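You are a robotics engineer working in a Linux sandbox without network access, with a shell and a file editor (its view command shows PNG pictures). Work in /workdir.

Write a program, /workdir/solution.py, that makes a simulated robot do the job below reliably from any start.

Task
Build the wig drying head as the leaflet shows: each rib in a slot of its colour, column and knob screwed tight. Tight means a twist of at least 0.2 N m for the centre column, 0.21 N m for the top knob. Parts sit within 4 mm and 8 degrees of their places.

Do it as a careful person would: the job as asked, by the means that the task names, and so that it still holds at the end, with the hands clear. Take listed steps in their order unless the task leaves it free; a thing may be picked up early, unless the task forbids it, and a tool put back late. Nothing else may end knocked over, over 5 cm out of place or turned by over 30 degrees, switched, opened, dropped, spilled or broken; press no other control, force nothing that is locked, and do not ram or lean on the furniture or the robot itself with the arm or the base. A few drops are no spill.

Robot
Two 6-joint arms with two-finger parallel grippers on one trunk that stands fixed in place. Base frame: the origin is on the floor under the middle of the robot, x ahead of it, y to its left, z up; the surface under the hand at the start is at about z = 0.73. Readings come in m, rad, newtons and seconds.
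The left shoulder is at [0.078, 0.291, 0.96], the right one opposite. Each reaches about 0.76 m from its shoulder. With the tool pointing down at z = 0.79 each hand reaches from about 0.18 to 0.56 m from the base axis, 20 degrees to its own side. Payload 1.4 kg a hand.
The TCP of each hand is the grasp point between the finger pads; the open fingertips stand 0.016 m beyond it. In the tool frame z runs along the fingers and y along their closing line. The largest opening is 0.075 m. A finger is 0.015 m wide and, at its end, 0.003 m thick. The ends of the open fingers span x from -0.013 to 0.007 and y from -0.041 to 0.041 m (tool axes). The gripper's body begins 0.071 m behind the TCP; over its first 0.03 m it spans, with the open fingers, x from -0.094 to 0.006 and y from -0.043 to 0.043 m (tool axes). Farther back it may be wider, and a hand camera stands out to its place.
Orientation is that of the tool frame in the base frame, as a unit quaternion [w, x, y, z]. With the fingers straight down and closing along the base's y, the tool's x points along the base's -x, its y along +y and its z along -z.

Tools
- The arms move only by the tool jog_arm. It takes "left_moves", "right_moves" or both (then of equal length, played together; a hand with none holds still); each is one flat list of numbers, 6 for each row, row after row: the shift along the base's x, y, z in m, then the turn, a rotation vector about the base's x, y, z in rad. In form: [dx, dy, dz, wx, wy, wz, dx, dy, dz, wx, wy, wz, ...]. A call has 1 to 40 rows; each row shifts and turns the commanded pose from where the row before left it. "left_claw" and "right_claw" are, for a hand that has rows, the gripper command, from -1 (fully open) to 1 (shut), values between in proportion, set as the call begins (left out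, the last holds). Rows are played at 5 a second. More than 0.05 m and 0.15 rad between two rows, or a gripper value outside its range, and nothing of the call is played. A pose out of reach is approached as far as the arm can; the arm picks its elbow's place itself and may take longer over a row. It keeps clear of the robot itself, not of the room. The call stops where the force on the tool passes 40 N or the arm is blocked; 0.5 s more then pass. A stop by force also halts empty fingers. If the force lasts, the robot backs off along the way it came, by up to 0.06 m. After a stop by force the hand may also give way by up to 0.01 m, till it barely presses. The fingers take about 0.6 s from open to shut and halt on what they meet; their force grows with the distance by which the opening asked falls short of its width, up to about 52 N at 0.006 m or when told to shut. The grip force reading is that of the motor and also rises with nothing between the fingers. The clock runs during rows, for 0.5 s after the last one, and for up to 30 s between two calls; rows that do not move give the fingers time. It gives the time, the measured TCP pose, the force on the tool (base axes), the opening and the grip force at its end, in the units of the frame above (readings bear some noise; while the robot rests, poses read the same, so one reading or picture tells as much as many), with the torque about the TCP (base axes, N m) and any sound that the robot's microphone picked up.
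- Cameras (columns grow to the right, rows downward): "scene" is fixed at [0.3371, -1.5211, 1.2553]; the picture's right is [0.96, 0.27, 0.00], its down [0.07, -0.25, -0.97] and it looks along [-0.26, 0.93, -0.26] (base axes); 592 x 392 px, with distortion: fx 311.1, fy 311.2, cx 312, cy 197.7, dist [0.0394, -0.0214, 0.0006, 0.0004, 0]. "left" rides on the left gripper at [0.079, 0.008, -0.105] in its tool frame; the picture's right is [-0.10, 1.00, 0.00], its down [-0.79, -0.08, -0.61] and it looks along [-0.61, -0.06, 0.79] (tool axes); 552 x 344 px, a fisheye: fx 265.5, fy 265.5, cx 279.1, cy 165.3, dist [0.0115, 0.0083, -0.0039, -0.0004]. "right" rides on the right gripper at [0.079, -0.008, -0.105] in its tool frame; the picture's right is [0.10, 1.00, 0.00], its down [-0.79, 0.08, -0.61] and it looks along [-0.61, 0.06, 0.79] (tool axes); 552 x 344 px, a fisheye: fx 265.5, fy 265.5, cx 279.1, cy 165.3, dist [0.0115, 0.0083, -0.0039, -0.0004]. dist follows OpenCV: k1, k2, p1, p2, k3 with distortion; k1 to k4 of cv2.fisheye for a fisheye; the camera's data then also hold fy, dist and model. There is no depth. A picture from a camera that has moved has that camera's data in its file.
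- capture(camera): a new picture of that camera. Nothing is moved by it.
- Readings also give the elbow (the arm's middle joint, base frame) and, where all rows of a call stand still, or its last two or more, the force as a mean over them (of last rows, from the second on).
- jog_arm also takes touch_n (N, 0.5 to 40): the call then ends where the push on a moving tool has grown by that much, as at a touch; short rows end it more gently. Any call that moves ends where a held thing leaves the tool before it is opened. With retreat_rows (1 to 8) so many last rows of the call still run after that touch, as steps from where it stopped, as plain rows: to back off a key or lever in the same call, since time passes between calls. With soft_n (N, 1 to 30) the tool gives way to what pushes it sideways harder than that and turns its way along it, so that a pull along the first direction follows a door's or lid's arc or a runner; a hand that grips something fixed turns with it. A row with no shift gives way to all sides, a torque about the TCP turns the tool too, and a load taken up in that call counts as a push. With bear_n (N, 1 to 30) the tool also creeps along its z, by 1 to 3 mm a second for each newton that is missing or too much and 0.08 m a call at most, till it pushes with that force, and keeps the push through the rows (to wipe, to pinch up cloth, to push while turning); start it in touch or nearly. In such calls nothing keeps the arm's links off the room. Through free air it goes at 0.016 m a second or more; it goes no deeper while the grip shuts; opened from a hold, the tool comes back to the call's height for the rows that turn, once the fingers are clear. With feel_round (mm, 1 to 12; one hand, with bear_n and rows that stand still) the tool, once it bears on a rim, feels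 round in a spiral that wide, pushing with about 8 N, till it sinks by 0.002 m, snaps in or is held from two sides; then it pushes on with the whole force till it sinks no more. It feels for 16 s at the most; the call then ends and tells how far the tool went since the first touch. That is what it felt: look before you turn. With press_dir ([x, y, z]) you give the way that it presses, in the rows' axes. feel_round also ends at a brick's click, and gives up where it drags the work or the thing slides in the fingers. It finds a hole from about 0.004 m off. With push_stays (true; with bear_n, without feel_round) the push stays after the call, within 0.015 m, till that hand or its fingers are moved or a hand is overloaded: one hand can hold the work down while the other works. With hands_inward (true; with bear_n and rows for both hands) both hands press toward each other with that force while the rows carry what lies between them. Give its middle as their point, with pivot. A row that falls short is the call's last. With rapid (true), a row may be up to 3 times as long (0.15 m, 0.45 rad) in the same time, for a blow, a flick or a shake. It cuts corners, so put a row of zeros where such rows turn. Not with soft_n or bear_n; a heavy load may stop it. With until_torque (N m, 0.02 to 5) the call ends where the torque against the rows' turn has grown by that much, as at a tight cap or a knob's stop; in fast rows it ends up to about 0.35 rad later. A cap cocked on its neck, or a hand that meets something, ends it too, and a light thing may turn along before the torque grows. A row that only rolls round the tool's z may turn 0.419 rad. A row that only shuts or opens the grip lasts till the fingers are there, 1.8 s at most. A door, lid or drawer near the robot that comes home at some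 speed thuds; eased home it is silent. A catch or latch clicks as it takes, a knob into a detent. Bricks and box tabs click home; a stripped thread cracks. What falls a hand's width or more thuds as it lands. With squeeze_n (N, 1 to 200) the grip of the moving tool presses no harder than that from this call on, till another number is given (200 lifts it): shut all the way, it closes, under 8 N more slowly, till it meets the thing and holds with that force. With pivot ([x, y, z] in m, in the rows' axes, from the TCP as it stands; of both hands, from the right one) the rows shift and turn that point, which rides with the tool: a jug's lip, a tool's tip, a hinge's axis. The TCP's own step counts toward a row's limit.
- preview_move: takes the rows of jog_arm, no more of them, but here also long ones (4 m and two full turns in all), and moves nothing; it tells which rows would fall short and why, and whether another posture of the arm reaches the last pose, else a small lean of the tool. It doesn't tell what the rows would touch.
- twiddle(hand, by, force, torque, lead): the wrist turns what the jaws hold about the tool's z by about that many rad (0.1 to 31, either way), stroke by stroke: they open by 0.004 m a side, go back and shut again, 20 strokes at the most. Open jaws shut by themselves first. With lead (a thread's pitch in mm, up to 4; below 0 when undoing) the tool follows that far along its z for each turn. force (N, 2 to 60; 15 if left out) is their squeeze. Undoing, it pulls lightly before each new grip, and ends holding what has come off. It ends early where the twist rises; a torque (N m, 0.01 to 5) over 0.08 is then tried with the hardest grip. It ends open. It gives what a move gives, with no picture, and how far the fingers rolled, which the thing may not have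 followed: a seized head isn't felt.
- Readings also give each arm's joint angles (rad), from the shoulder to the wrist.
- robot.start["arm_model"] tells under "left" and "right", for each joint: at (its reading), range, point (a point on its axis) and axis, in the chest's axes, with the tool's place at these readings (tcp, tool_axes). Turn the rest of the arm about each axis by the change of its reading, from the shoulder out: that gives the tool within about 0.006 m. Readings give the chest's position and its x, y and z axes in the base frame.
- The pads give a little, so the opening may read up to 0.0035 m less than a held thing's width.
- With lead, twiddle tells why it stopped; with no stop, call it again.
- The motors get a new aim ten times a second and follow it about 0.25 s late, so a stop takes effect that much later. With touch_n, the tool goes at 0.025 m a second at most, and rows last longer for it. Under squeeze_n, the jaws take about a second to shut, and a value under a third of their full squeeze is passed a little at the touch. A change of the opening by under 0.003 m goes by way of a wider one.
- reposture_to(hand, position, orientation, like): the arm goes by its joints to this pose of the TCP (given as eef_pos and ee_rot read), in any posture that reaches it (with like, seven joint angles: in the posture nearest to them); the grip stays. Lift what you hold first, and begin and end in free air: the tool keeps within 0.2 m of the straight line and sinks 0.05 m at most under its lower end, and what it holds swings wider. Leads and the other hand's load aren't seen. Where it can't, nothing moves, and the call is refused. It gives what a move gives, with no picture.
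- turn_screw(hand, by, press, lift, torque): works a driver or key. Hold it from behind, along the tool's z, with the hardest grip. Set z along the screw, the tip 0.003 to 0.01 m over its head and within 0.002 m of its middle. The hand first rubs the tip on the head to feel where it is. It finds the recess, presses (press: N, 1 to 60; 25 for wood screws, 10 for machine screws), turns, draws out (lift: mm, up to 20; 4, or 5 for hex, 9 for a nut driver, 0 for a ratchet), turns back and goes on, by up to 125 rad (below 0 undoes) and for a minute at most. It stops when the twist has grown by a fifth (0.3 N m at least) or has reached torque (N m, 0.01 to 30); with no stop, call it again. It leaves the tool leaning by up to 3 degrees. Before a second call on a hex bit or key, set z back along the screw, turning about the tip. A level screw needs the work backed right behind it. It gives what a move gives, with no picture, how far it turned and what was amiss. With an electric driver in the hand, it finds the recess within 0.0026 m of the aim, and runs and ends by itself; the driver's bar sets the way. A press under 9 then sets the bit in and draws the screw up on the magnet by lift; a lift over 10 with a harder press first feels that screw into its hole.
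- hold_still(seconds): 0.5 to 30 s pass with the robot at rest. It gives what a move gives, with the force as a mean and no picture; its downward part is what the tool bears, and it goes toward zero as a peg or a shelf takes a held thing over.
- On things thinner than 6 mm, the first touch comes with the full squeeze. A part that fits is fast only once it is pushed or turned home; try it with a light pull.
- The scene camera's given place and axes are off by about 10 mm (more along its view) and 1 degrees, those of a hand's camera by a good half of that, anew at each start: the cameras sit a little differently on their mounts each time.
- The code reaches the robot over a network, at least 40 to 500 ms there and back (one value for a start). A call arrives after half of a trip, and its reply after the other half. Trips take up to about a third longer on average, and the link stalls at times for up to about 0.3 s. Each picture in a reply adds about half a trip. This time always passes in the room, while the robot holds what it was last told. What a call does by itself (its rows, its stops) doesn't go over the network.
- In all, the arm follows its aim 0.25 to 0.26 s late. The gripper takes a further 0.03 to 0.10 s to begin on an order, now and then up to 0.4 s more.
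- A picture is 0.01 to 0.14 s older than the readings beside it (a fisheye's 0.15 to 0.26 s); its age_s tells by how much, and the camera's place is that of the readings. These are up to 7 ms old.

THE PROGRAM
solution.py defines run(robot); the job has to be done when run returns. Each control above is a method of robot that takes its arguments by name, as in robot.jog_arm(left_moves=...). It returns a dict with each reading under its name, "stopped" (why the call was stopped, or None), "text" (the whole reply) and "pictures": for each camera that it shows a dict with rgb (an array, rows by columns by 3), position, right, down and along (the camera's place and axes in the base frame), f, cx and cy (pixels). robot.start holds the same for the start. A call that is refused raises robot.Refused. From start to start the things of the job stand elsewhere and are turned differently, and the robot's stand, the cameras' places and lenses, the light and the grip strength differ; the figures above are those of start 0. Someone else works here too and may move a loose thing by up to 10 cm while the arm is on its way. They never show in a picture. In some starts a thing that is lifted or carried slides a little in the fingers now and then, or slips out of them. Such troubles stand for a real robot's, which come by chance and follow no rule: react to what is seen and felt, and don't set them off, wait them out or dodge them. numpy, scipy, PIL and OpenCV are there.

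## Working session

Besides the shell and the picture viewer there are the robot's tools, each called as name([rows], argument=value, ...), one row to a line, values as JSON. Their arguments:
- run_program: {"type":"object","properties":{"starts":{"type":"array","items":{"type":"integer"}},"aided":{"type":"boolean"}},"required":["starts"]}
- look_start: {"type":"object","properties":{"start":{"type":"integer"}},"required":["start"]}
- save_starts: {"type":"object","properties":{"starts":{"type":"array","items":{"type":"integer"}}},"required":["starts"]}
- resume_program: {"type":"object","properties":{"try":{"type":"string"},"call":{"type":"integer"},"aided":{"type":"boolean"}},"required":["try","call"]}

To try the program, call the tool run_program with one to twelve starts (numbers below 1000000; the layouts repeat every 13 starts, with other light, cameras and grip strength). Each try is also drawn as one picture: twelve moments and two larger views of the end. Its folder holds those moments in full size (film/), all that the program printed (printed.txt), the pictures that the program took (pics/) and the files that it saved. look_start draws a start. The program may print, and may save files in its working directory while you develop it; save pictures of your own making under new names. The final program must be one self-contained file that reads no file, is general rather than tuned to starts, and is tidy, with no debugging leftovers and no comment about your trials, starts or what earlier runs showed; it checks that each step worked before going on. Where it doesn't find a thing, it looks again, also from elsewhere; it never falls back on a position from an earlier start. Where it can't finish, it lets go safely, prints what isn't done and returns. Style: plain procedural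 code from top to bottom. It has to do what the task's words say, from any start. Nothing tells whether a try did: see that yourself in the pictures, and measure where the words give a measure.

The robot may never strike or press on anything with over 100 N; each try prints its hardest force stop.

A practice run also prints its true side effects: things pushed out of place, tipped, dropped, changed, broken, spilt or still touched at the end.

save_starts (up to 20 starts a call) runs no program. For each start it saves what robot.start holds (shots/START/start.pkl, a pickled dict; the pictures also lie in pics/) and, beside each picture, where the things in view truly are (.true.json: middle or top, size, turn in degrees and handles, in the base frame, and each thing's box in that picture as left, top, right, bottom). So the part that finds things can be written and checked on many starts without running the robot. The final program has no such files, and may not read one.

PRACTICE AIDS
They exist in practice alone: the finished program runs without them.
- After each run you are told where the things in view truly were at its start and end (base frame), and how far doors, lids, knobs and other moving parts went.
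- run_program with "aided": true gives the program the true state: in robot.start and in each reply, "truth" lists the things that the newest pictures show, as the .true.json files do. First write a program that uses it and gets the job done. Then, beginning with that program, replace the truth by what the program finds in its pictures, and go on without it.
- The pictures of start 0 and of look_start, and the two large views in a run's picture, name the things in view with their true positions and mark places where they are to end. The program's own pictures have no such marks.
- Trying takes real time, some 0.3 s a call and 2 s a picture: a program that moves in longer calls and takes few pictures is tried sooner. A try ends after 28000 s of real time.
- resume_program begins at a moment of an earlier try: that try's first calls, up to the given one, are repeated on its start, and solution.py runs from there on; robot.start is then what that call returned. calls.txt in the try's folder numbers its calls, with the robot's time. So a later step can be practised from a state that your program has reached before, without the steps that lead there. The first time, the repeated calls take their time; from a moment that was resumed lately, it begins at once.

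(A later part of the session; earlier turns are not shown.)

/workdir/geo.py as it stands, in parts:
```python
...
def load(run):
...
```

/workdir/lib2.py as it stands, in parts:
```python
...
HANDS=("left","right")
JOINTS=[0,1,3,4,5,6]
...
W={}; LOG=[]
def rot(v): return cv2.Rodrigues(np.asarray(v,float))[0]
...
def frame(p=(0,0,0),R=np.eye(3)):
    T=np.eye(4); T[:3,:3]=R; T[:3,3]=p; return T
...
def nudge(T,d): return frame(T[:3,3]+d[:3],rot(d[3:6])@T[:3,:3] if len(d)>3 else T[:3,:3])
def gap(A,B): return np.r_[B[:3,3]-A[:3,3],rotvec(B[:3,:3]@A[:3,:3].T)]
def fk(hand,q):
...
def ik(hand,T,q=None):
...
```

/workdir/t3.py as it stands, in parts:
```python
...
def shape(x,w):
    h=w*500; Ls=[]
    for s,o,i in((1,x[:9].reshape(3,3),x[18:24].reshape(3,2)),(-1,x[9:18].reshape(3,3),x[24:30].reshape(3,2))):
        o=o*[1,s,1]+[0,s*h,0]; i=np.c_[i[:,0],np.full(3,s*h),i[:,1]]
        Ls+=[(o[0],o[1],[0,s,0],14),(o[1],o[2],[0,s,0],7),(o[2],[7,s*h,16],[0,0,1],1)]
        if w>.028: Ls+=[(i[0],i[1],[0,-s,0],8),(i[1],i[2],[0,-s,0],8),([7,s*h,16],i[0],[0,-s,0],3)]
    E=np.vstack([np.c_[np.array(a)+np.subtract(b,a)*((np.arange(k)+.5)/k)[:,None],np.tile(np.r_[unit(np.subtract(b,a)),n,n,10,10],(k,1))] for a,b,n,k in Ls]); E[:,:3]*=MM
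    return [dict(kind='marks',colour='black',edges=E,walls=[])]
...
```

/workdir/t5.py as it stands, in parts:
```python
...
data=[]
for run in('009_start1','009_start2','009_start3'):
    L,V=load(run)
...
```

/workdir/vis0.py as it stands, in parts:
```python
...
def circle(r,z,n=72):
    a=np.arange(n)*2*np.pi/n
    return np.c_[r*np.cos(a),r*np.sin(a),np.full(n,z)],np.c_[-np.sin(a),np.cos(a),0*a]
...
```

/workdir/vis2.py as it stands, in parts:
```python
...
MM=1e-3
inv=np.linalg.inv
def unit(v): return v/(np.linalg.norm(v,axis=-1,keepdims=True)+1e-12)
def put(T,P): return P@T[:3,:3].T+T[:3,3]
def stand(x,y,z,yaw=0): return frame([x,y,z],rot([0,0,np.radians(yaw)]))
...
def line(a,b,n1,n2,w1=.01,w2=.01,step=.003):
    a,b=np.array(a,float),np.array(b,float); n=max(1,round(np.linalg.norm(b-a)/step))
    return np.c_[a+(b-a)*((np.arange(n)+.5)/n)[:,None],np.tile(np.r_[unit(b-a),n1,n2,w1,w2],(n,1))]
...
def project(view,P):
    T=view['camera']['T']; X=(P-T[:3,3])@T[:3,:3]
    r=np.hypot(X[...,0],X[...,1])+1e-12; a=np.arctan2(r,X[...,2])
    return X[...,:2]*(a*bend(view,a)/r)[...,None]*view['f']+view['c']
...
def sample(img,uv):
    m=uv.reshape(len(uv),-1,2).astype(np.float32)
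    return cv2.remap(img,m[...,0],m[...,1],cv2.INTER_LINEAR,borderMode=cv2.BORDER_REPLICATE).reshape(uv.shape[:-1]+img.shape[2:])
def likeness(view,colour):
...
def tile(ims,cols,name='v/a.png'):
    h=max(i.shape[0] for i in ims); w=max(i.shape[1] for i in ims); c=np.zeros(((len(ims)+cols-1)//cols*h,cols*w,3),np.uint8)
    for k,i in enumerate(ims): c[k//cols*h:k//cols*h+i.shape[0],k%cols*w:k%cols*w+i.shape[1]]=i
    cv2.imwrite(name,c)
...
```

View /workdir/runs/010_start0/film.png

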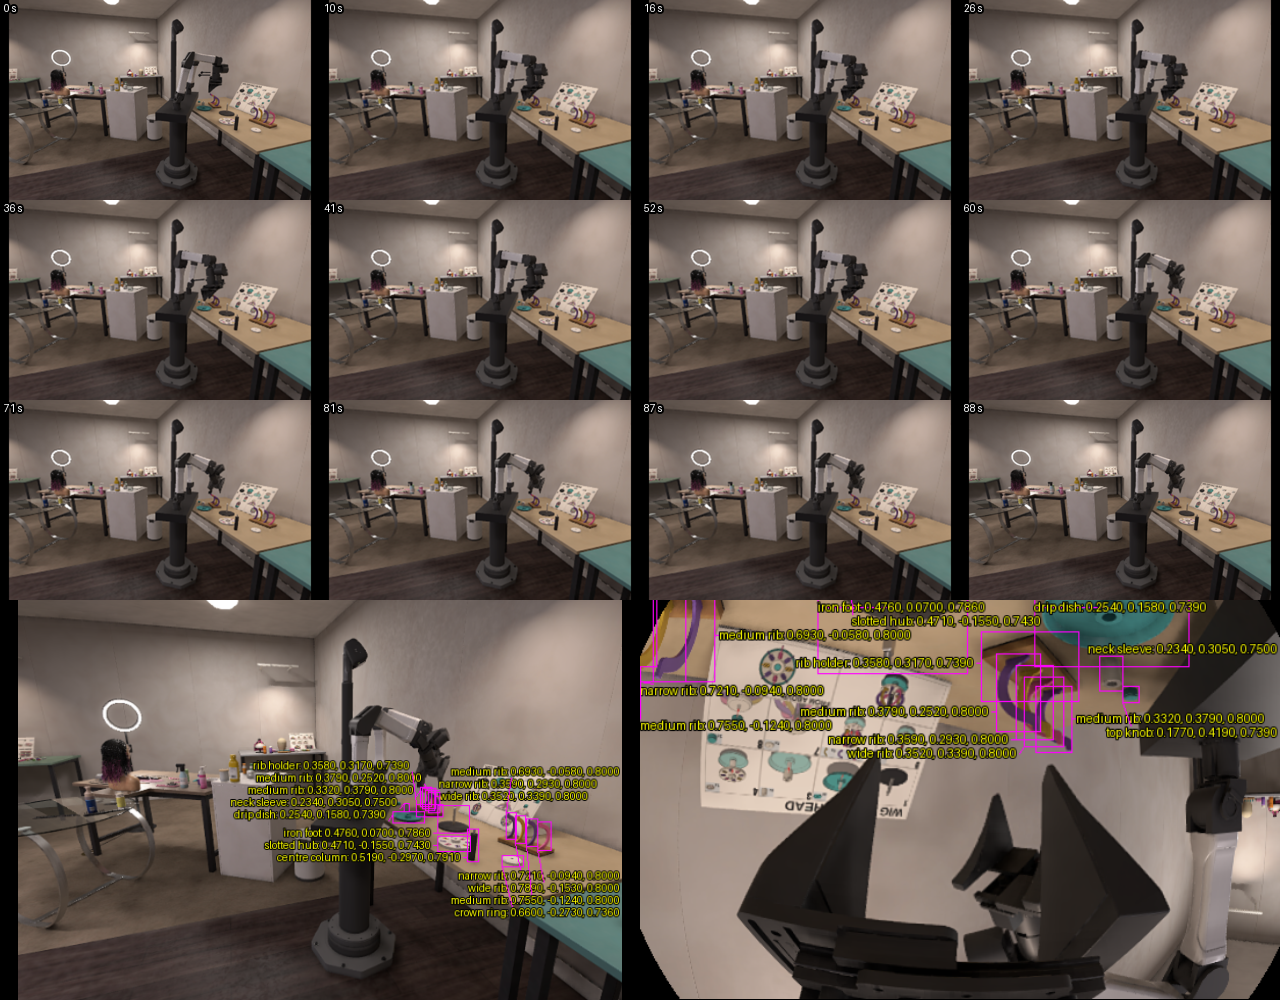

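```bash
cd /workdir && cat > t7.py <<'E'
from geo import *
import re
from scipy.optimize import least_squares
np.set_printoptions(precision=3,suppress=True,linewidth=200)
s=pickle.load(open('runs/010_start0/log.pkl','rb'))[0][1]; W.update(model=s['arm_model'],chest=frame(s['chest position'],np.array(s['chest axes']).T))
P=pickle.load(open('runs/010_start0/prev.pkl','rb'))
def ends(kind):
    out=[]
    for k,A,T,qr,text in P:
        if k!=kind: continue
        m=re.search(r'short by ([\d.]+) m and ([\d.]+) rad',text); d=gap(A,T)
        f=1-float(m[1])/np.linalg.norm(d[:3]) if m else 1
        out.append((nudge(A,d*f),bool(m),qr))
    return out
B=ends('body'); Ts=np.array([b[0] for b in B]); hit=np.array([b[1] for b in B])
def box(Pw,lo,hi):
    e=np.maximum(lo-Pw,Pw-hi); return np.linalg.norm(np.maximum(e,0),axis=-1)+np.minimum(e.max(-1),0)
for name,p in dict(cam=(.079,.008,-.105),tip=(0,0,.016),body=(-.044,0,-.1)).items():
    Q=Ts[:,:3,:3]@p+Ts[:,:3,3]; print(name); print(Q[hit][np.argsort(Q[hit][:,0])][::4].T)
def clear(x):
    S=[((x[4],s*x[7]+.008,x[5]),x[6]) for s in(-1,1)]+[((-.044,s*x[8],-.09),x[9]) for s in(-1,1)]+[((0,s*.045,-.055),x[10]) for s in(-1,1)]+[((0,s*.038,.01),x[11]) for s in(-1,1)]+[((-.044,0,-.15),x[12])]
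    return np.array([box(Ts[:,:3,:3]@p+Ts[:,:3,3],np.array([-1,-x[1],x[2]]),np.array([x[0],x[1],x[3]]))-r for p,r in S])
x0=np.array([.12,.37,.85,.92,.079,-.115,.04,.005,.03,.05,.04,.02,.05])
def res(x):
    c=clear(x).min(0); return np.r_[np.where(hit,c,np.minimum(c,0))*1e3,(x-x0)*1e3*.1]
r=least_squares(res,x0,loss='soft_l1',f_scale=4); print(r.x); c=clear(r.x); print(np.sort(c.min(0)[hit]*1e3).round().astype(int)); print(np.sort(c.min(0)[~hit]*1e3)[:20].round(),np.bincount(c.argmin(0)[hit]))
for i in np.flatnonzero(hit&(c.min(0)>.012)): print(Ts[i,:3,3],Ts[i,:3,:3]@(.079,.008,-.105)+Ts[i,:3,3],ik('left',Ts[i])[0],c.min(0)[i])
E
python t7.py
```

```text
cam
[[0.053 0.09  0.097 0.104 0.112 0.126 0.133 0.135 0.138 0.143 0.146 0.148 0.155 0.16  0.166 0.172 0.181 0.188 0.192 0.203 0.216 0.225 0.27 ]
 [0.41  0.437 0.169 0.361 0.273 0.293 0.481 0.326 0.33  0.427 0.306 0.044 0.135 0.173 0.338 0.304 0.174 0.127 0.065 0.096 0.069 0.311 0.32 ]
 [0.955 0.865 0.865 0.927 1.018 0.986 0.9   0.994 0.9   0.875 0.971 0.972 0.867 0.872 1.011 0.915 0.861 0.943 0.845 0.87  0.988 0.885 0.904]]
tip
[[ 0.133  0.171  0.175  0.179  0.187  0.196  0.201  0.205  0.207  0.211  0.213  0.216  0.217  0.219  0.222  0.226  0.233  0.237  0.249  0.264  0.274  0.3    0.315]
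 [-0.005  0.132  0.274  0.095  0.088  0.419  0.434  0.05   0.26   0.263  0.328  0.418  0.142  0.186  0.271  0.168  0.417  0.29   0.349  0.349  0.112  0.308  0.29 ]
 [ 0.86   0.861  0.881  0.861  0.832  0.803  0.848  0.849  0.816  0.834  0.806  0.815  0.815  0.813  0.801  0.921  0.784  0.852  0.813  0.934  0.797  0.781  0.768]]
body
[[ 0.09   0.171  0.18   0.185  0.194  0.203  0.205  0.209  0.213  0.218  0.222  0.224  0.226  0.231  0.232  0.234  0.237  0.242  0.254  0.261  0.267  0.278  0.305]
 [-0.037  0.187  0.332  0.327  0.126  0.199  0.04   0.182  0.082  0.183  0.409  0.414  0.149  0.193  0.246  0.391  0.2    0.194  0.219  0.13   0.212  0.289  0.288]
 [ 0.972  1.03   1.023  1.017  0.959  1.057  0.986  0.916  0.911  0.948  0.924  0.968  0.938  0.918  0.914  0.905  0.92   0.935  0.981  0.919  0.919  0.902  0.891]]
[ 0.198  0.407  0.875  0.928  0.108 -0.05  -0.018  0.043  0.     0.026 -0.012 -0.02   0.048]
[-21 -17 -15 -13 -13 -13 -13 -13 -12 -12 -12 -11 -11 -10 -10  -9  -7  -7  -7  -7  -7  -7  -6  -6  -5  -4  -4  -3  -3  -2  -2  -2  -2  -2  -1  -1  -1   0   0   0   0   0   0   1   1   2   2   2   2
   3   3   3   3   3   3   3   4   5   5   5   6   6   7   7   7   8   8   8   9   9   9   9   9   9  10  11  12  12  13  13  15  18  19  21  27  30  31  34  39]
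[-11.  -4.  -4.  -4.  -4.  -4.  -3.  -3.  -3.  -3.  -2.  -2.  -1.  -1.  -0.  -0.   2.   3.   3.   3.] [10  9 10  5 15  6  3  2 29]
[0.266 0.184 0.792] [0.156 0.17  0.863] [0.561 0.071 2.585 0.231 1.814 0.733] 0.01304570209427415
[0.303 0.126 0.803] [0.185 0.147 0.858] [0.696 0.156 2.466 0.1   1.841 0.534] 0.03013368008639402
[0.198 0.201 0.948] [0.112 0.273 1.018] [ 0.606 -0.588  2.365  1.004  1.552 -0.005] 0.031077878210912433
[0.271 0.43  0.806] [0.167 0.373 0.864] [-0.514 -0.064  2.69   0.039  1.628  0.007] 0.012135065759434918
[0.256 0.346 0.947] [0.135 0.326 0.994] [-0.2   -0.662  2.449  0.791  1.612  0.003] 0.020544728117076517
[0.304 0.011 0.803] [0.192 0.065 0.845] [0.949 0.359 2.236 0.021 1.871 0.482] 0.018023513017139427
[0.205 0.272 0.97 ] [0.096 0.335 1.006] [-0.023 -0.944  2.448  1.052  1.283 -0.389] 0.03413538735279663
[0.293 0.302 0.794] [0.192 0.229 0.837] [ 0.185 -0.041  2.762  0.017  2.022  0.774] 0.01295984310809753
[0.25  0.343 0.932] [0.134 0.332 0.993] [-0.2   -0.56   2.435  0.823  1.582 -0.065] 0.018814042787679276
[0.208 0.273 0.87 ] [0.134 0.268 0.979] [ 0.075 -0.163  2.435  0.916  1.549  0.273] 0.01508840837004798
[0.3   0.157 0.808] [0.181 0.174 0.861] [0.62  0.061 2.557 0.079 1.833 0.483] 0.02664236559819739
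[0.148 0.083 0.878] [0.103 0.143 0.987] [1.132 0.143 2.097 0.949 1.573 0.292] 0.012440248828761113
[0.308 0.289 0.782] [0.192 0.282 0.844] [ 0.073  0.075  2.683 -0.045  1.658  0.175] 0.03881108644233309
```

```bash
cd /workdir && cat > t7b.py <<'E'
exec(open('t7.py').read().split("def box")[0])
im=np.full((900,1800,3),255,np.uint8)
def plot(k,p,ax,o):
    for T,h in zip(Ts,hit):
        Q=T[:3,:3]@p+T[:3,3]; cv2.circle(im,(int(k%3*600+(Q[ax[0]]-o[0])*1000),int(k//3*450+450-(Q[ax[1]]-o[1])*1000)),3,(0,0,255) if h else (0,160,0),-1)
    for i in range(6): cv2.line(im,(k%3*600+100*i,k//3*450),(k%3*600+100*i,k//3*450+450),(200,200,200)); cv2.line(im,(k%3*600,k//3*450+450-100*i),(k%3*600+600,k//3*450+450-100*i),(200,200,200)) if i<5 else 0
for k,p in enumerate([(.079,.008,-.105),(-.044,0,-.1),(0,0,-.03)]):
    plot(k,p,(0,2),(0,.7)); plot(k+3,p,(1,0),(-.05,0))
cv2.imwrite('v/a.png',im)
E
python t7b.py; python -c "
import cv2
im=cv2.imread('/workdir/runs/010_start0/film/07_60s.png'); print(im.shape); h,w=im.shape[:2]
cv2.imwrite('/workdir/v/b.png',cv2.resize(im[int(h*.15):int(h*.65),int(w*.45):int(w*.85)],None,fx=4,fy=4,interpolation=cv2.INTER_CUBIC))"
```

```text
(400, 640, 3)
```

View /workdir/v/a.png

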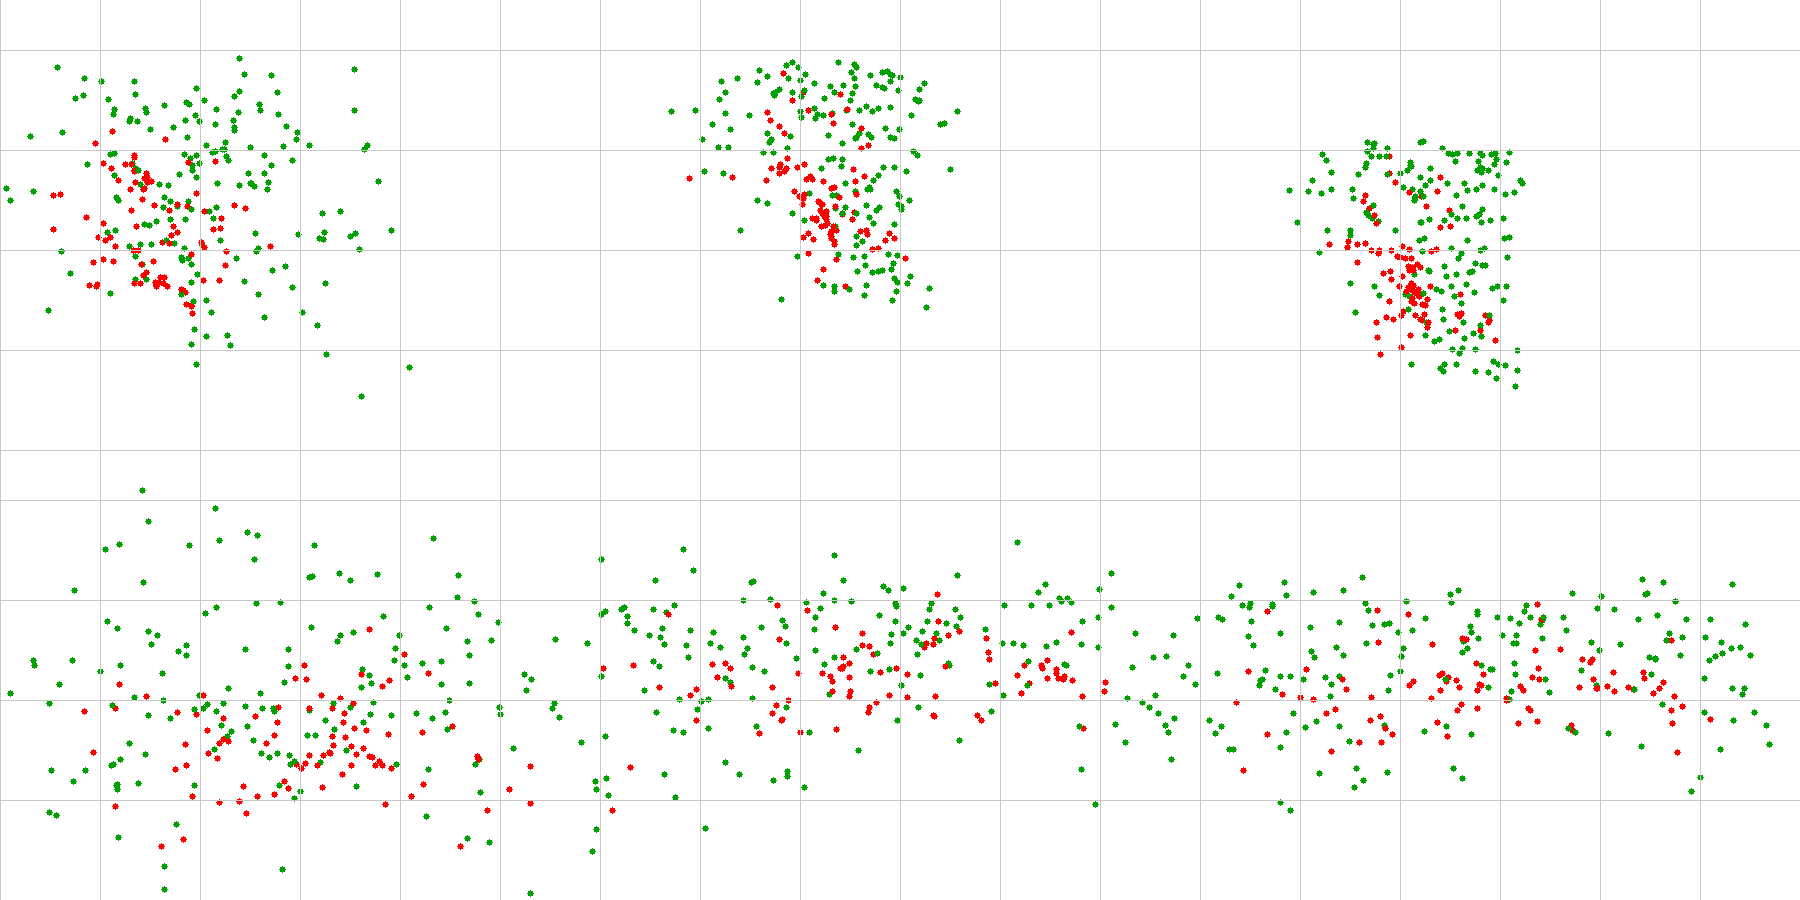

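View /workdir/v/b.png

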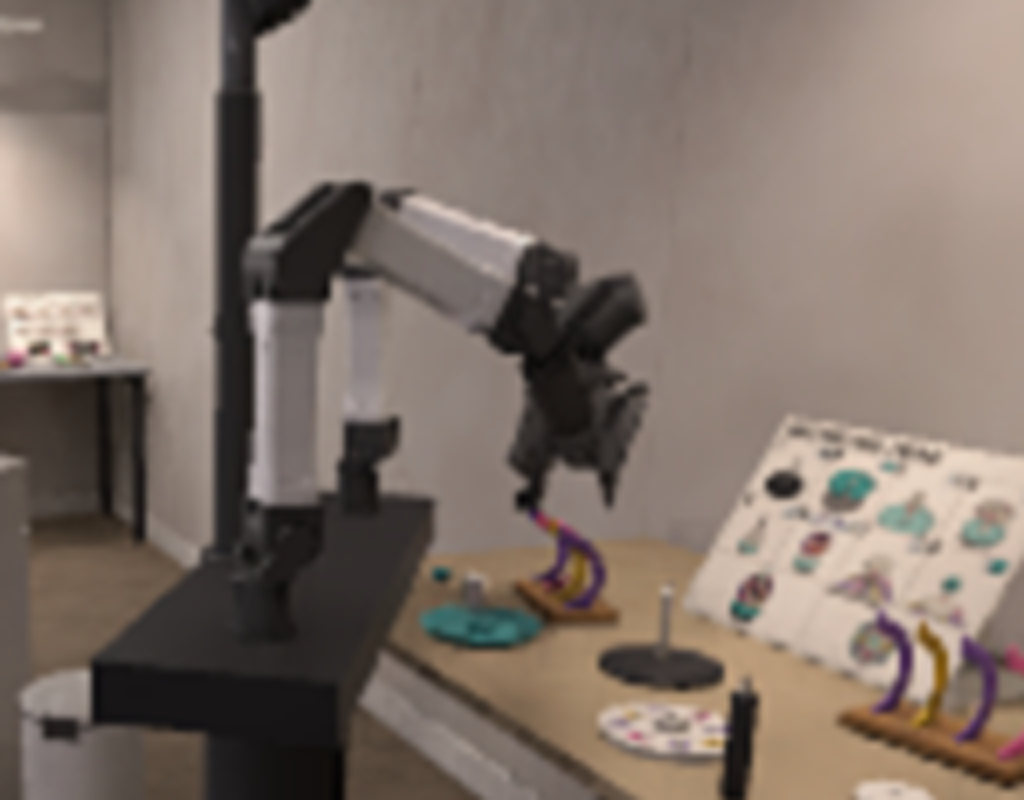

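```bash
cd /workdir && cat > t7c.py <<'E'
exec(open('t7.py').read().split("def box")[0])
def box(Pw,lo,hi):
    e=np.maximum(lo-Pw,Pw-hi); return np.linalg.norm(np.maximum(e,0),axis=-1)+np.minimum(e.max(-1),0)
def pts(hand,q):
    m=W['model'][hand]; T=W['chest']; out=[]
    for k,j in enumerate(JOINTS):
        a=unit(np.array(m['axis'][j])); p=np.array(m['point'][j]); out.append(put(T,p))
        R=rot(a*(q[k]-m['at'][j])); T=T@frame(p-R@p,R)
    return np.array(out)
J=np.array([pts('left',ik('left',T)[0]) for T in Ts])
def seg(Q,a,b):
    t=np.clip(((Q-a)*(b-a)).sum(-1)/((b-a)**2).sum(-1),0,1); return np.linalg.norm(Q-a-t[:,None]*(b-a),axis=-1)
def hand(x):
    return [((.079,.008,-.105),x[0]),((.04,0,-.12),x[1])]+[((-.044+s*x[2],t*x[3],-.095),x[4]) for s in(-1,1) for t in(-1,1)]+[((-.015,s*.04,-.05),x[5]) for s in(-1,1)]+[((0,s*.04,.0),x[6]) for s in(-1,1)]+[((-.044,0,-.15),x[7])]
def clear(x):
    out=[]
    for p,r in hand(x[5:]):
        Q=Ts[:,:3,:3]@p+Ts[:,:3,3]
        out+=[box(Q,np.array([-1,-x[1],.8]),np.array([x[0],x[1],x[2]]))-r,seg(Q,J[:,1],J[:,2])-r-x[3],seg(Q,J[:,0]-[0,0,.06],J[:,1])-r-x[4]]
    return np.array(out)
x0=np.array([.165,.39,.845,.035,.04, .025,.025,.02,.02,.035,.03,.012,.04])
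def res(x):
    c=clear(x).min(0); return np.r_[np.where(hit,c,np.minimum(c,0))*1e3,(x-x0)*1e3*.1]
r=least_squares(res,x0,loss='soft_l1',f_scale=4); print(r.x); c=clear(r.x); print(np.sort(c.min(0)[hit]*1e3).round().astype(int)); print(np.sort(c.min(0)[~hit]*1e3)[:20].round(),np.bincount(c.argmin(0)[hit],minlength=33).reshape(-1,3).T)
for i in np.flatnonzero(hit&(c.min(0)>.008)): print(Ts[i,:3,3],Ts[i,:3,:3]@(.079,.008,-.105)+Ts[i,:3,3],ik('left',Ts[i])[0],c.min(0)[i],c.argmin(0)[i])
# other arm
B=ends('arm'); Ts=np.array([b[0] for b in B]); hit=np.array([b[1] for b in B]); R=fk('right',B[0][2])[0]
x1=r.x[5:]
def clear2(x): return np.array([np.linalg.norm(Ts[:,:3,:3]@p+Ts[:,:3,3]-put(R,np.multiply(p2,[1,-1,1])),axis=1)-r1-r2 for p,r1 in hand(x) for p2,r2 in hand(x)])
c=clear2(x1); print(np.sort(c.min(0)[hit]*1e3).round().astype(int)); print(np.sort(c.min(0)[~hit]*1e3)[:20].round()); print([divmod(int(k),11) for k in c.argmin(0)[hit][np.argsort(c.min(0)[hit])]])
print(J[0])
E
python t7c.py
```

```text
[0.149 0.417 0.841 0.033 0.037 0.032 0.019 0.02  0.02  0.035 0.044 0.032 0.04 ]
[-12 -10  -9  -9  -9  -8  -7  -7  -7  -6  -5  -5  -5  -5  -4  -4  -4  -4  -3  -3  -3  -3  -3  -3  -3  -2  -2  -2  -2  -2  -2  -1  -1  -1  -1  -1  -1  -1  -1  -1   0   0   0   0   0   0   0   1   1
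   1   1   1   1   1   2   2   2   2   2   2   3   3   3   3   3   3   3   4   4   4   4   5   5   5   5   5   5   5   6   6   6   7   7   7   8  10  11  11  11]
[-6. -5. -3. -3. -2. -0.  2.  3.  3.  4.  5.  7.  7.  9. 10. 10. 11. 12. 12. 13.] [[18  0  0  0  0  0  8  3 23 12  0]
 [ 1  0  0  0  0  0  0  0  0  0  0]
 [21  0  0  0  0  0  1  2  0  0  0]]
[0.303 0.126 0.803] [0.185 0.147 0.858] [0.696 0.156 2.466 0.1   1.841 0.534] 0.00827881404971649 0
[0.304 0.011 0.803] [0.192 0.065 0.845] [0.949 0.359 2.236 0.021 1.871 0.482] 0.011236182498389806 0
[0.293 0.302 0.794] [0.192 0.229 0.837] [ 0.185 -0.041  2.762  0.017  2.022  0.774] 0.011213842970658618 0
[0.245 0.221 0.872] [0.155 0.284 0.945] [ 0.37  -0.342  2.54   0.618  1.494 -0.13 ] 0.009575166263384977 2
[0.308 0.289 0.782] [0.192 0.282 0.844] [ 0.073  0.075  2.683 -0.045  1.658  0.175] 0.010990749410082351 0
[-66 -65 -65 -64 -64 -60 -58 -57 -55 -52 -52 -48 -48 -48 -48 -48 -47 -47 -46 -45 -43 -42 -42 -42 -41 -41 -41 -40 -40 -39 -38 -37 -37 -34 -34 -34 -33 -33 -33 -33 -31 -29 -28 -25 -25 -23 -23 -22 -22
 -19 -18 -14 -11 -11 -10  -7  -4   6]
[-61. -52. -51. -49. -49. -48. -45. -44. -43. -41. -41. -38. -38. -37. -34. -33. -31. -28. -27. -22.]
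[(6, 6), (7, 9), (6, 6), (6, 8), (6, 6), (6, 8), (6, 6), (3, 2), (6, 6), (6, 2), (6, 6), (9, 8), (9, 6), (6, 9), (8, 8), (6, 6), (6, 6), (6, 8), (6, 7), (7, 9), (6, 6), (0, 6), (6, 6), (7, 9), (6, 9), (6, 8), (6, 6), (0, 8), (6, 8), (6, 6), (3, 2), (6, 8), (6, 8), (6, 8), (6, 8), (2, 6), (6, 8), (6, 8), (6, 6), (2, 2), (3, 2), (6, 8), (6, 8), (6, 8), (6, 8), (6, 8), (2, 6), (6, 8), (6, 8), (6, 9), (3, 6), (3, 9), (6, 9), (2, 6), (3, 7), (2, 6), (2, 6), (3, 6)]
[[ 0.06   0.3    0.919]
 [ 0.08   0.298  0.96 ]
 [-0.085  0.317  1.165]
 [ 0.16   0.288  1.114]
 [ 0.24   0.279  1.09 ]
 [ 0.238  0.286  1.038]]
```

```bash
cd /workdir && cat > t8.py <<'E'
from geo import *
D=pickle.load(open('t4.pkl','rb')); k=0; cand={}
for run in('009_start1','009_start2','009_start3'):
    L,V=load(run); ribs=[t for t in L[0][1]['truth'] if t['name'].endswith(' rib')]
    for h in HANDS:
        for v in [v for v in V.values() if v['hand']==h]:
            d=D[k]; k+=1; v['camera']['T']=d[5]
            if v['tag']!='cal' or d[7][:3].max()>.0012: continue
            for t in ribs:
                T=stand(*t['centre'][:2],.736,t['yaw'])@frame([(.066-t['size'][0])/2,0,0]); e=put(inv(T),d[5][:3,3])-[0,0,.06]
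                X,Z=np.meshgrid(np.arange(-45,55,.25),np.arange(139,-5,-.25)); P=put(T,np.stack([X,0*X+2.5*np.sign(e[1]),Z],-1)*MM); uv=project(v,P)
                if (uv<0).any() or (uv>[551,343]).any(): continue
                im=sample(v['rgb'],uv); m=sample(likeness(v,{'w':'pink','m':'purple','n':'yellow'}[t['name'][0]]),uv).mean()
                cand.setdefault(t['name'],[]).append((m*abs(e[1])/np.linalg.norm(e)**2*(m<.3),im))
ims=[]
for n,c in cand.items():
    for s,im in sorted(c,key=lambda x:-x[0])[:4]:
        im=im[:,:,::-1].copy()
        for x in range(-40,51,10): cv2.line(im,((x+45)*4,0),((x+45)*4,600),(255,255,0) if x==0 else (120,120,120))
        for z in range(0,131,10): cv2.line(im,(0,(139-z)*4),(400,(139-z)*4),(255,255,0) if z%50==0 else (120,120,120))
        ims.append(im)
tile(ims,4)
E
python t8.py
```

```text
(no output)
```

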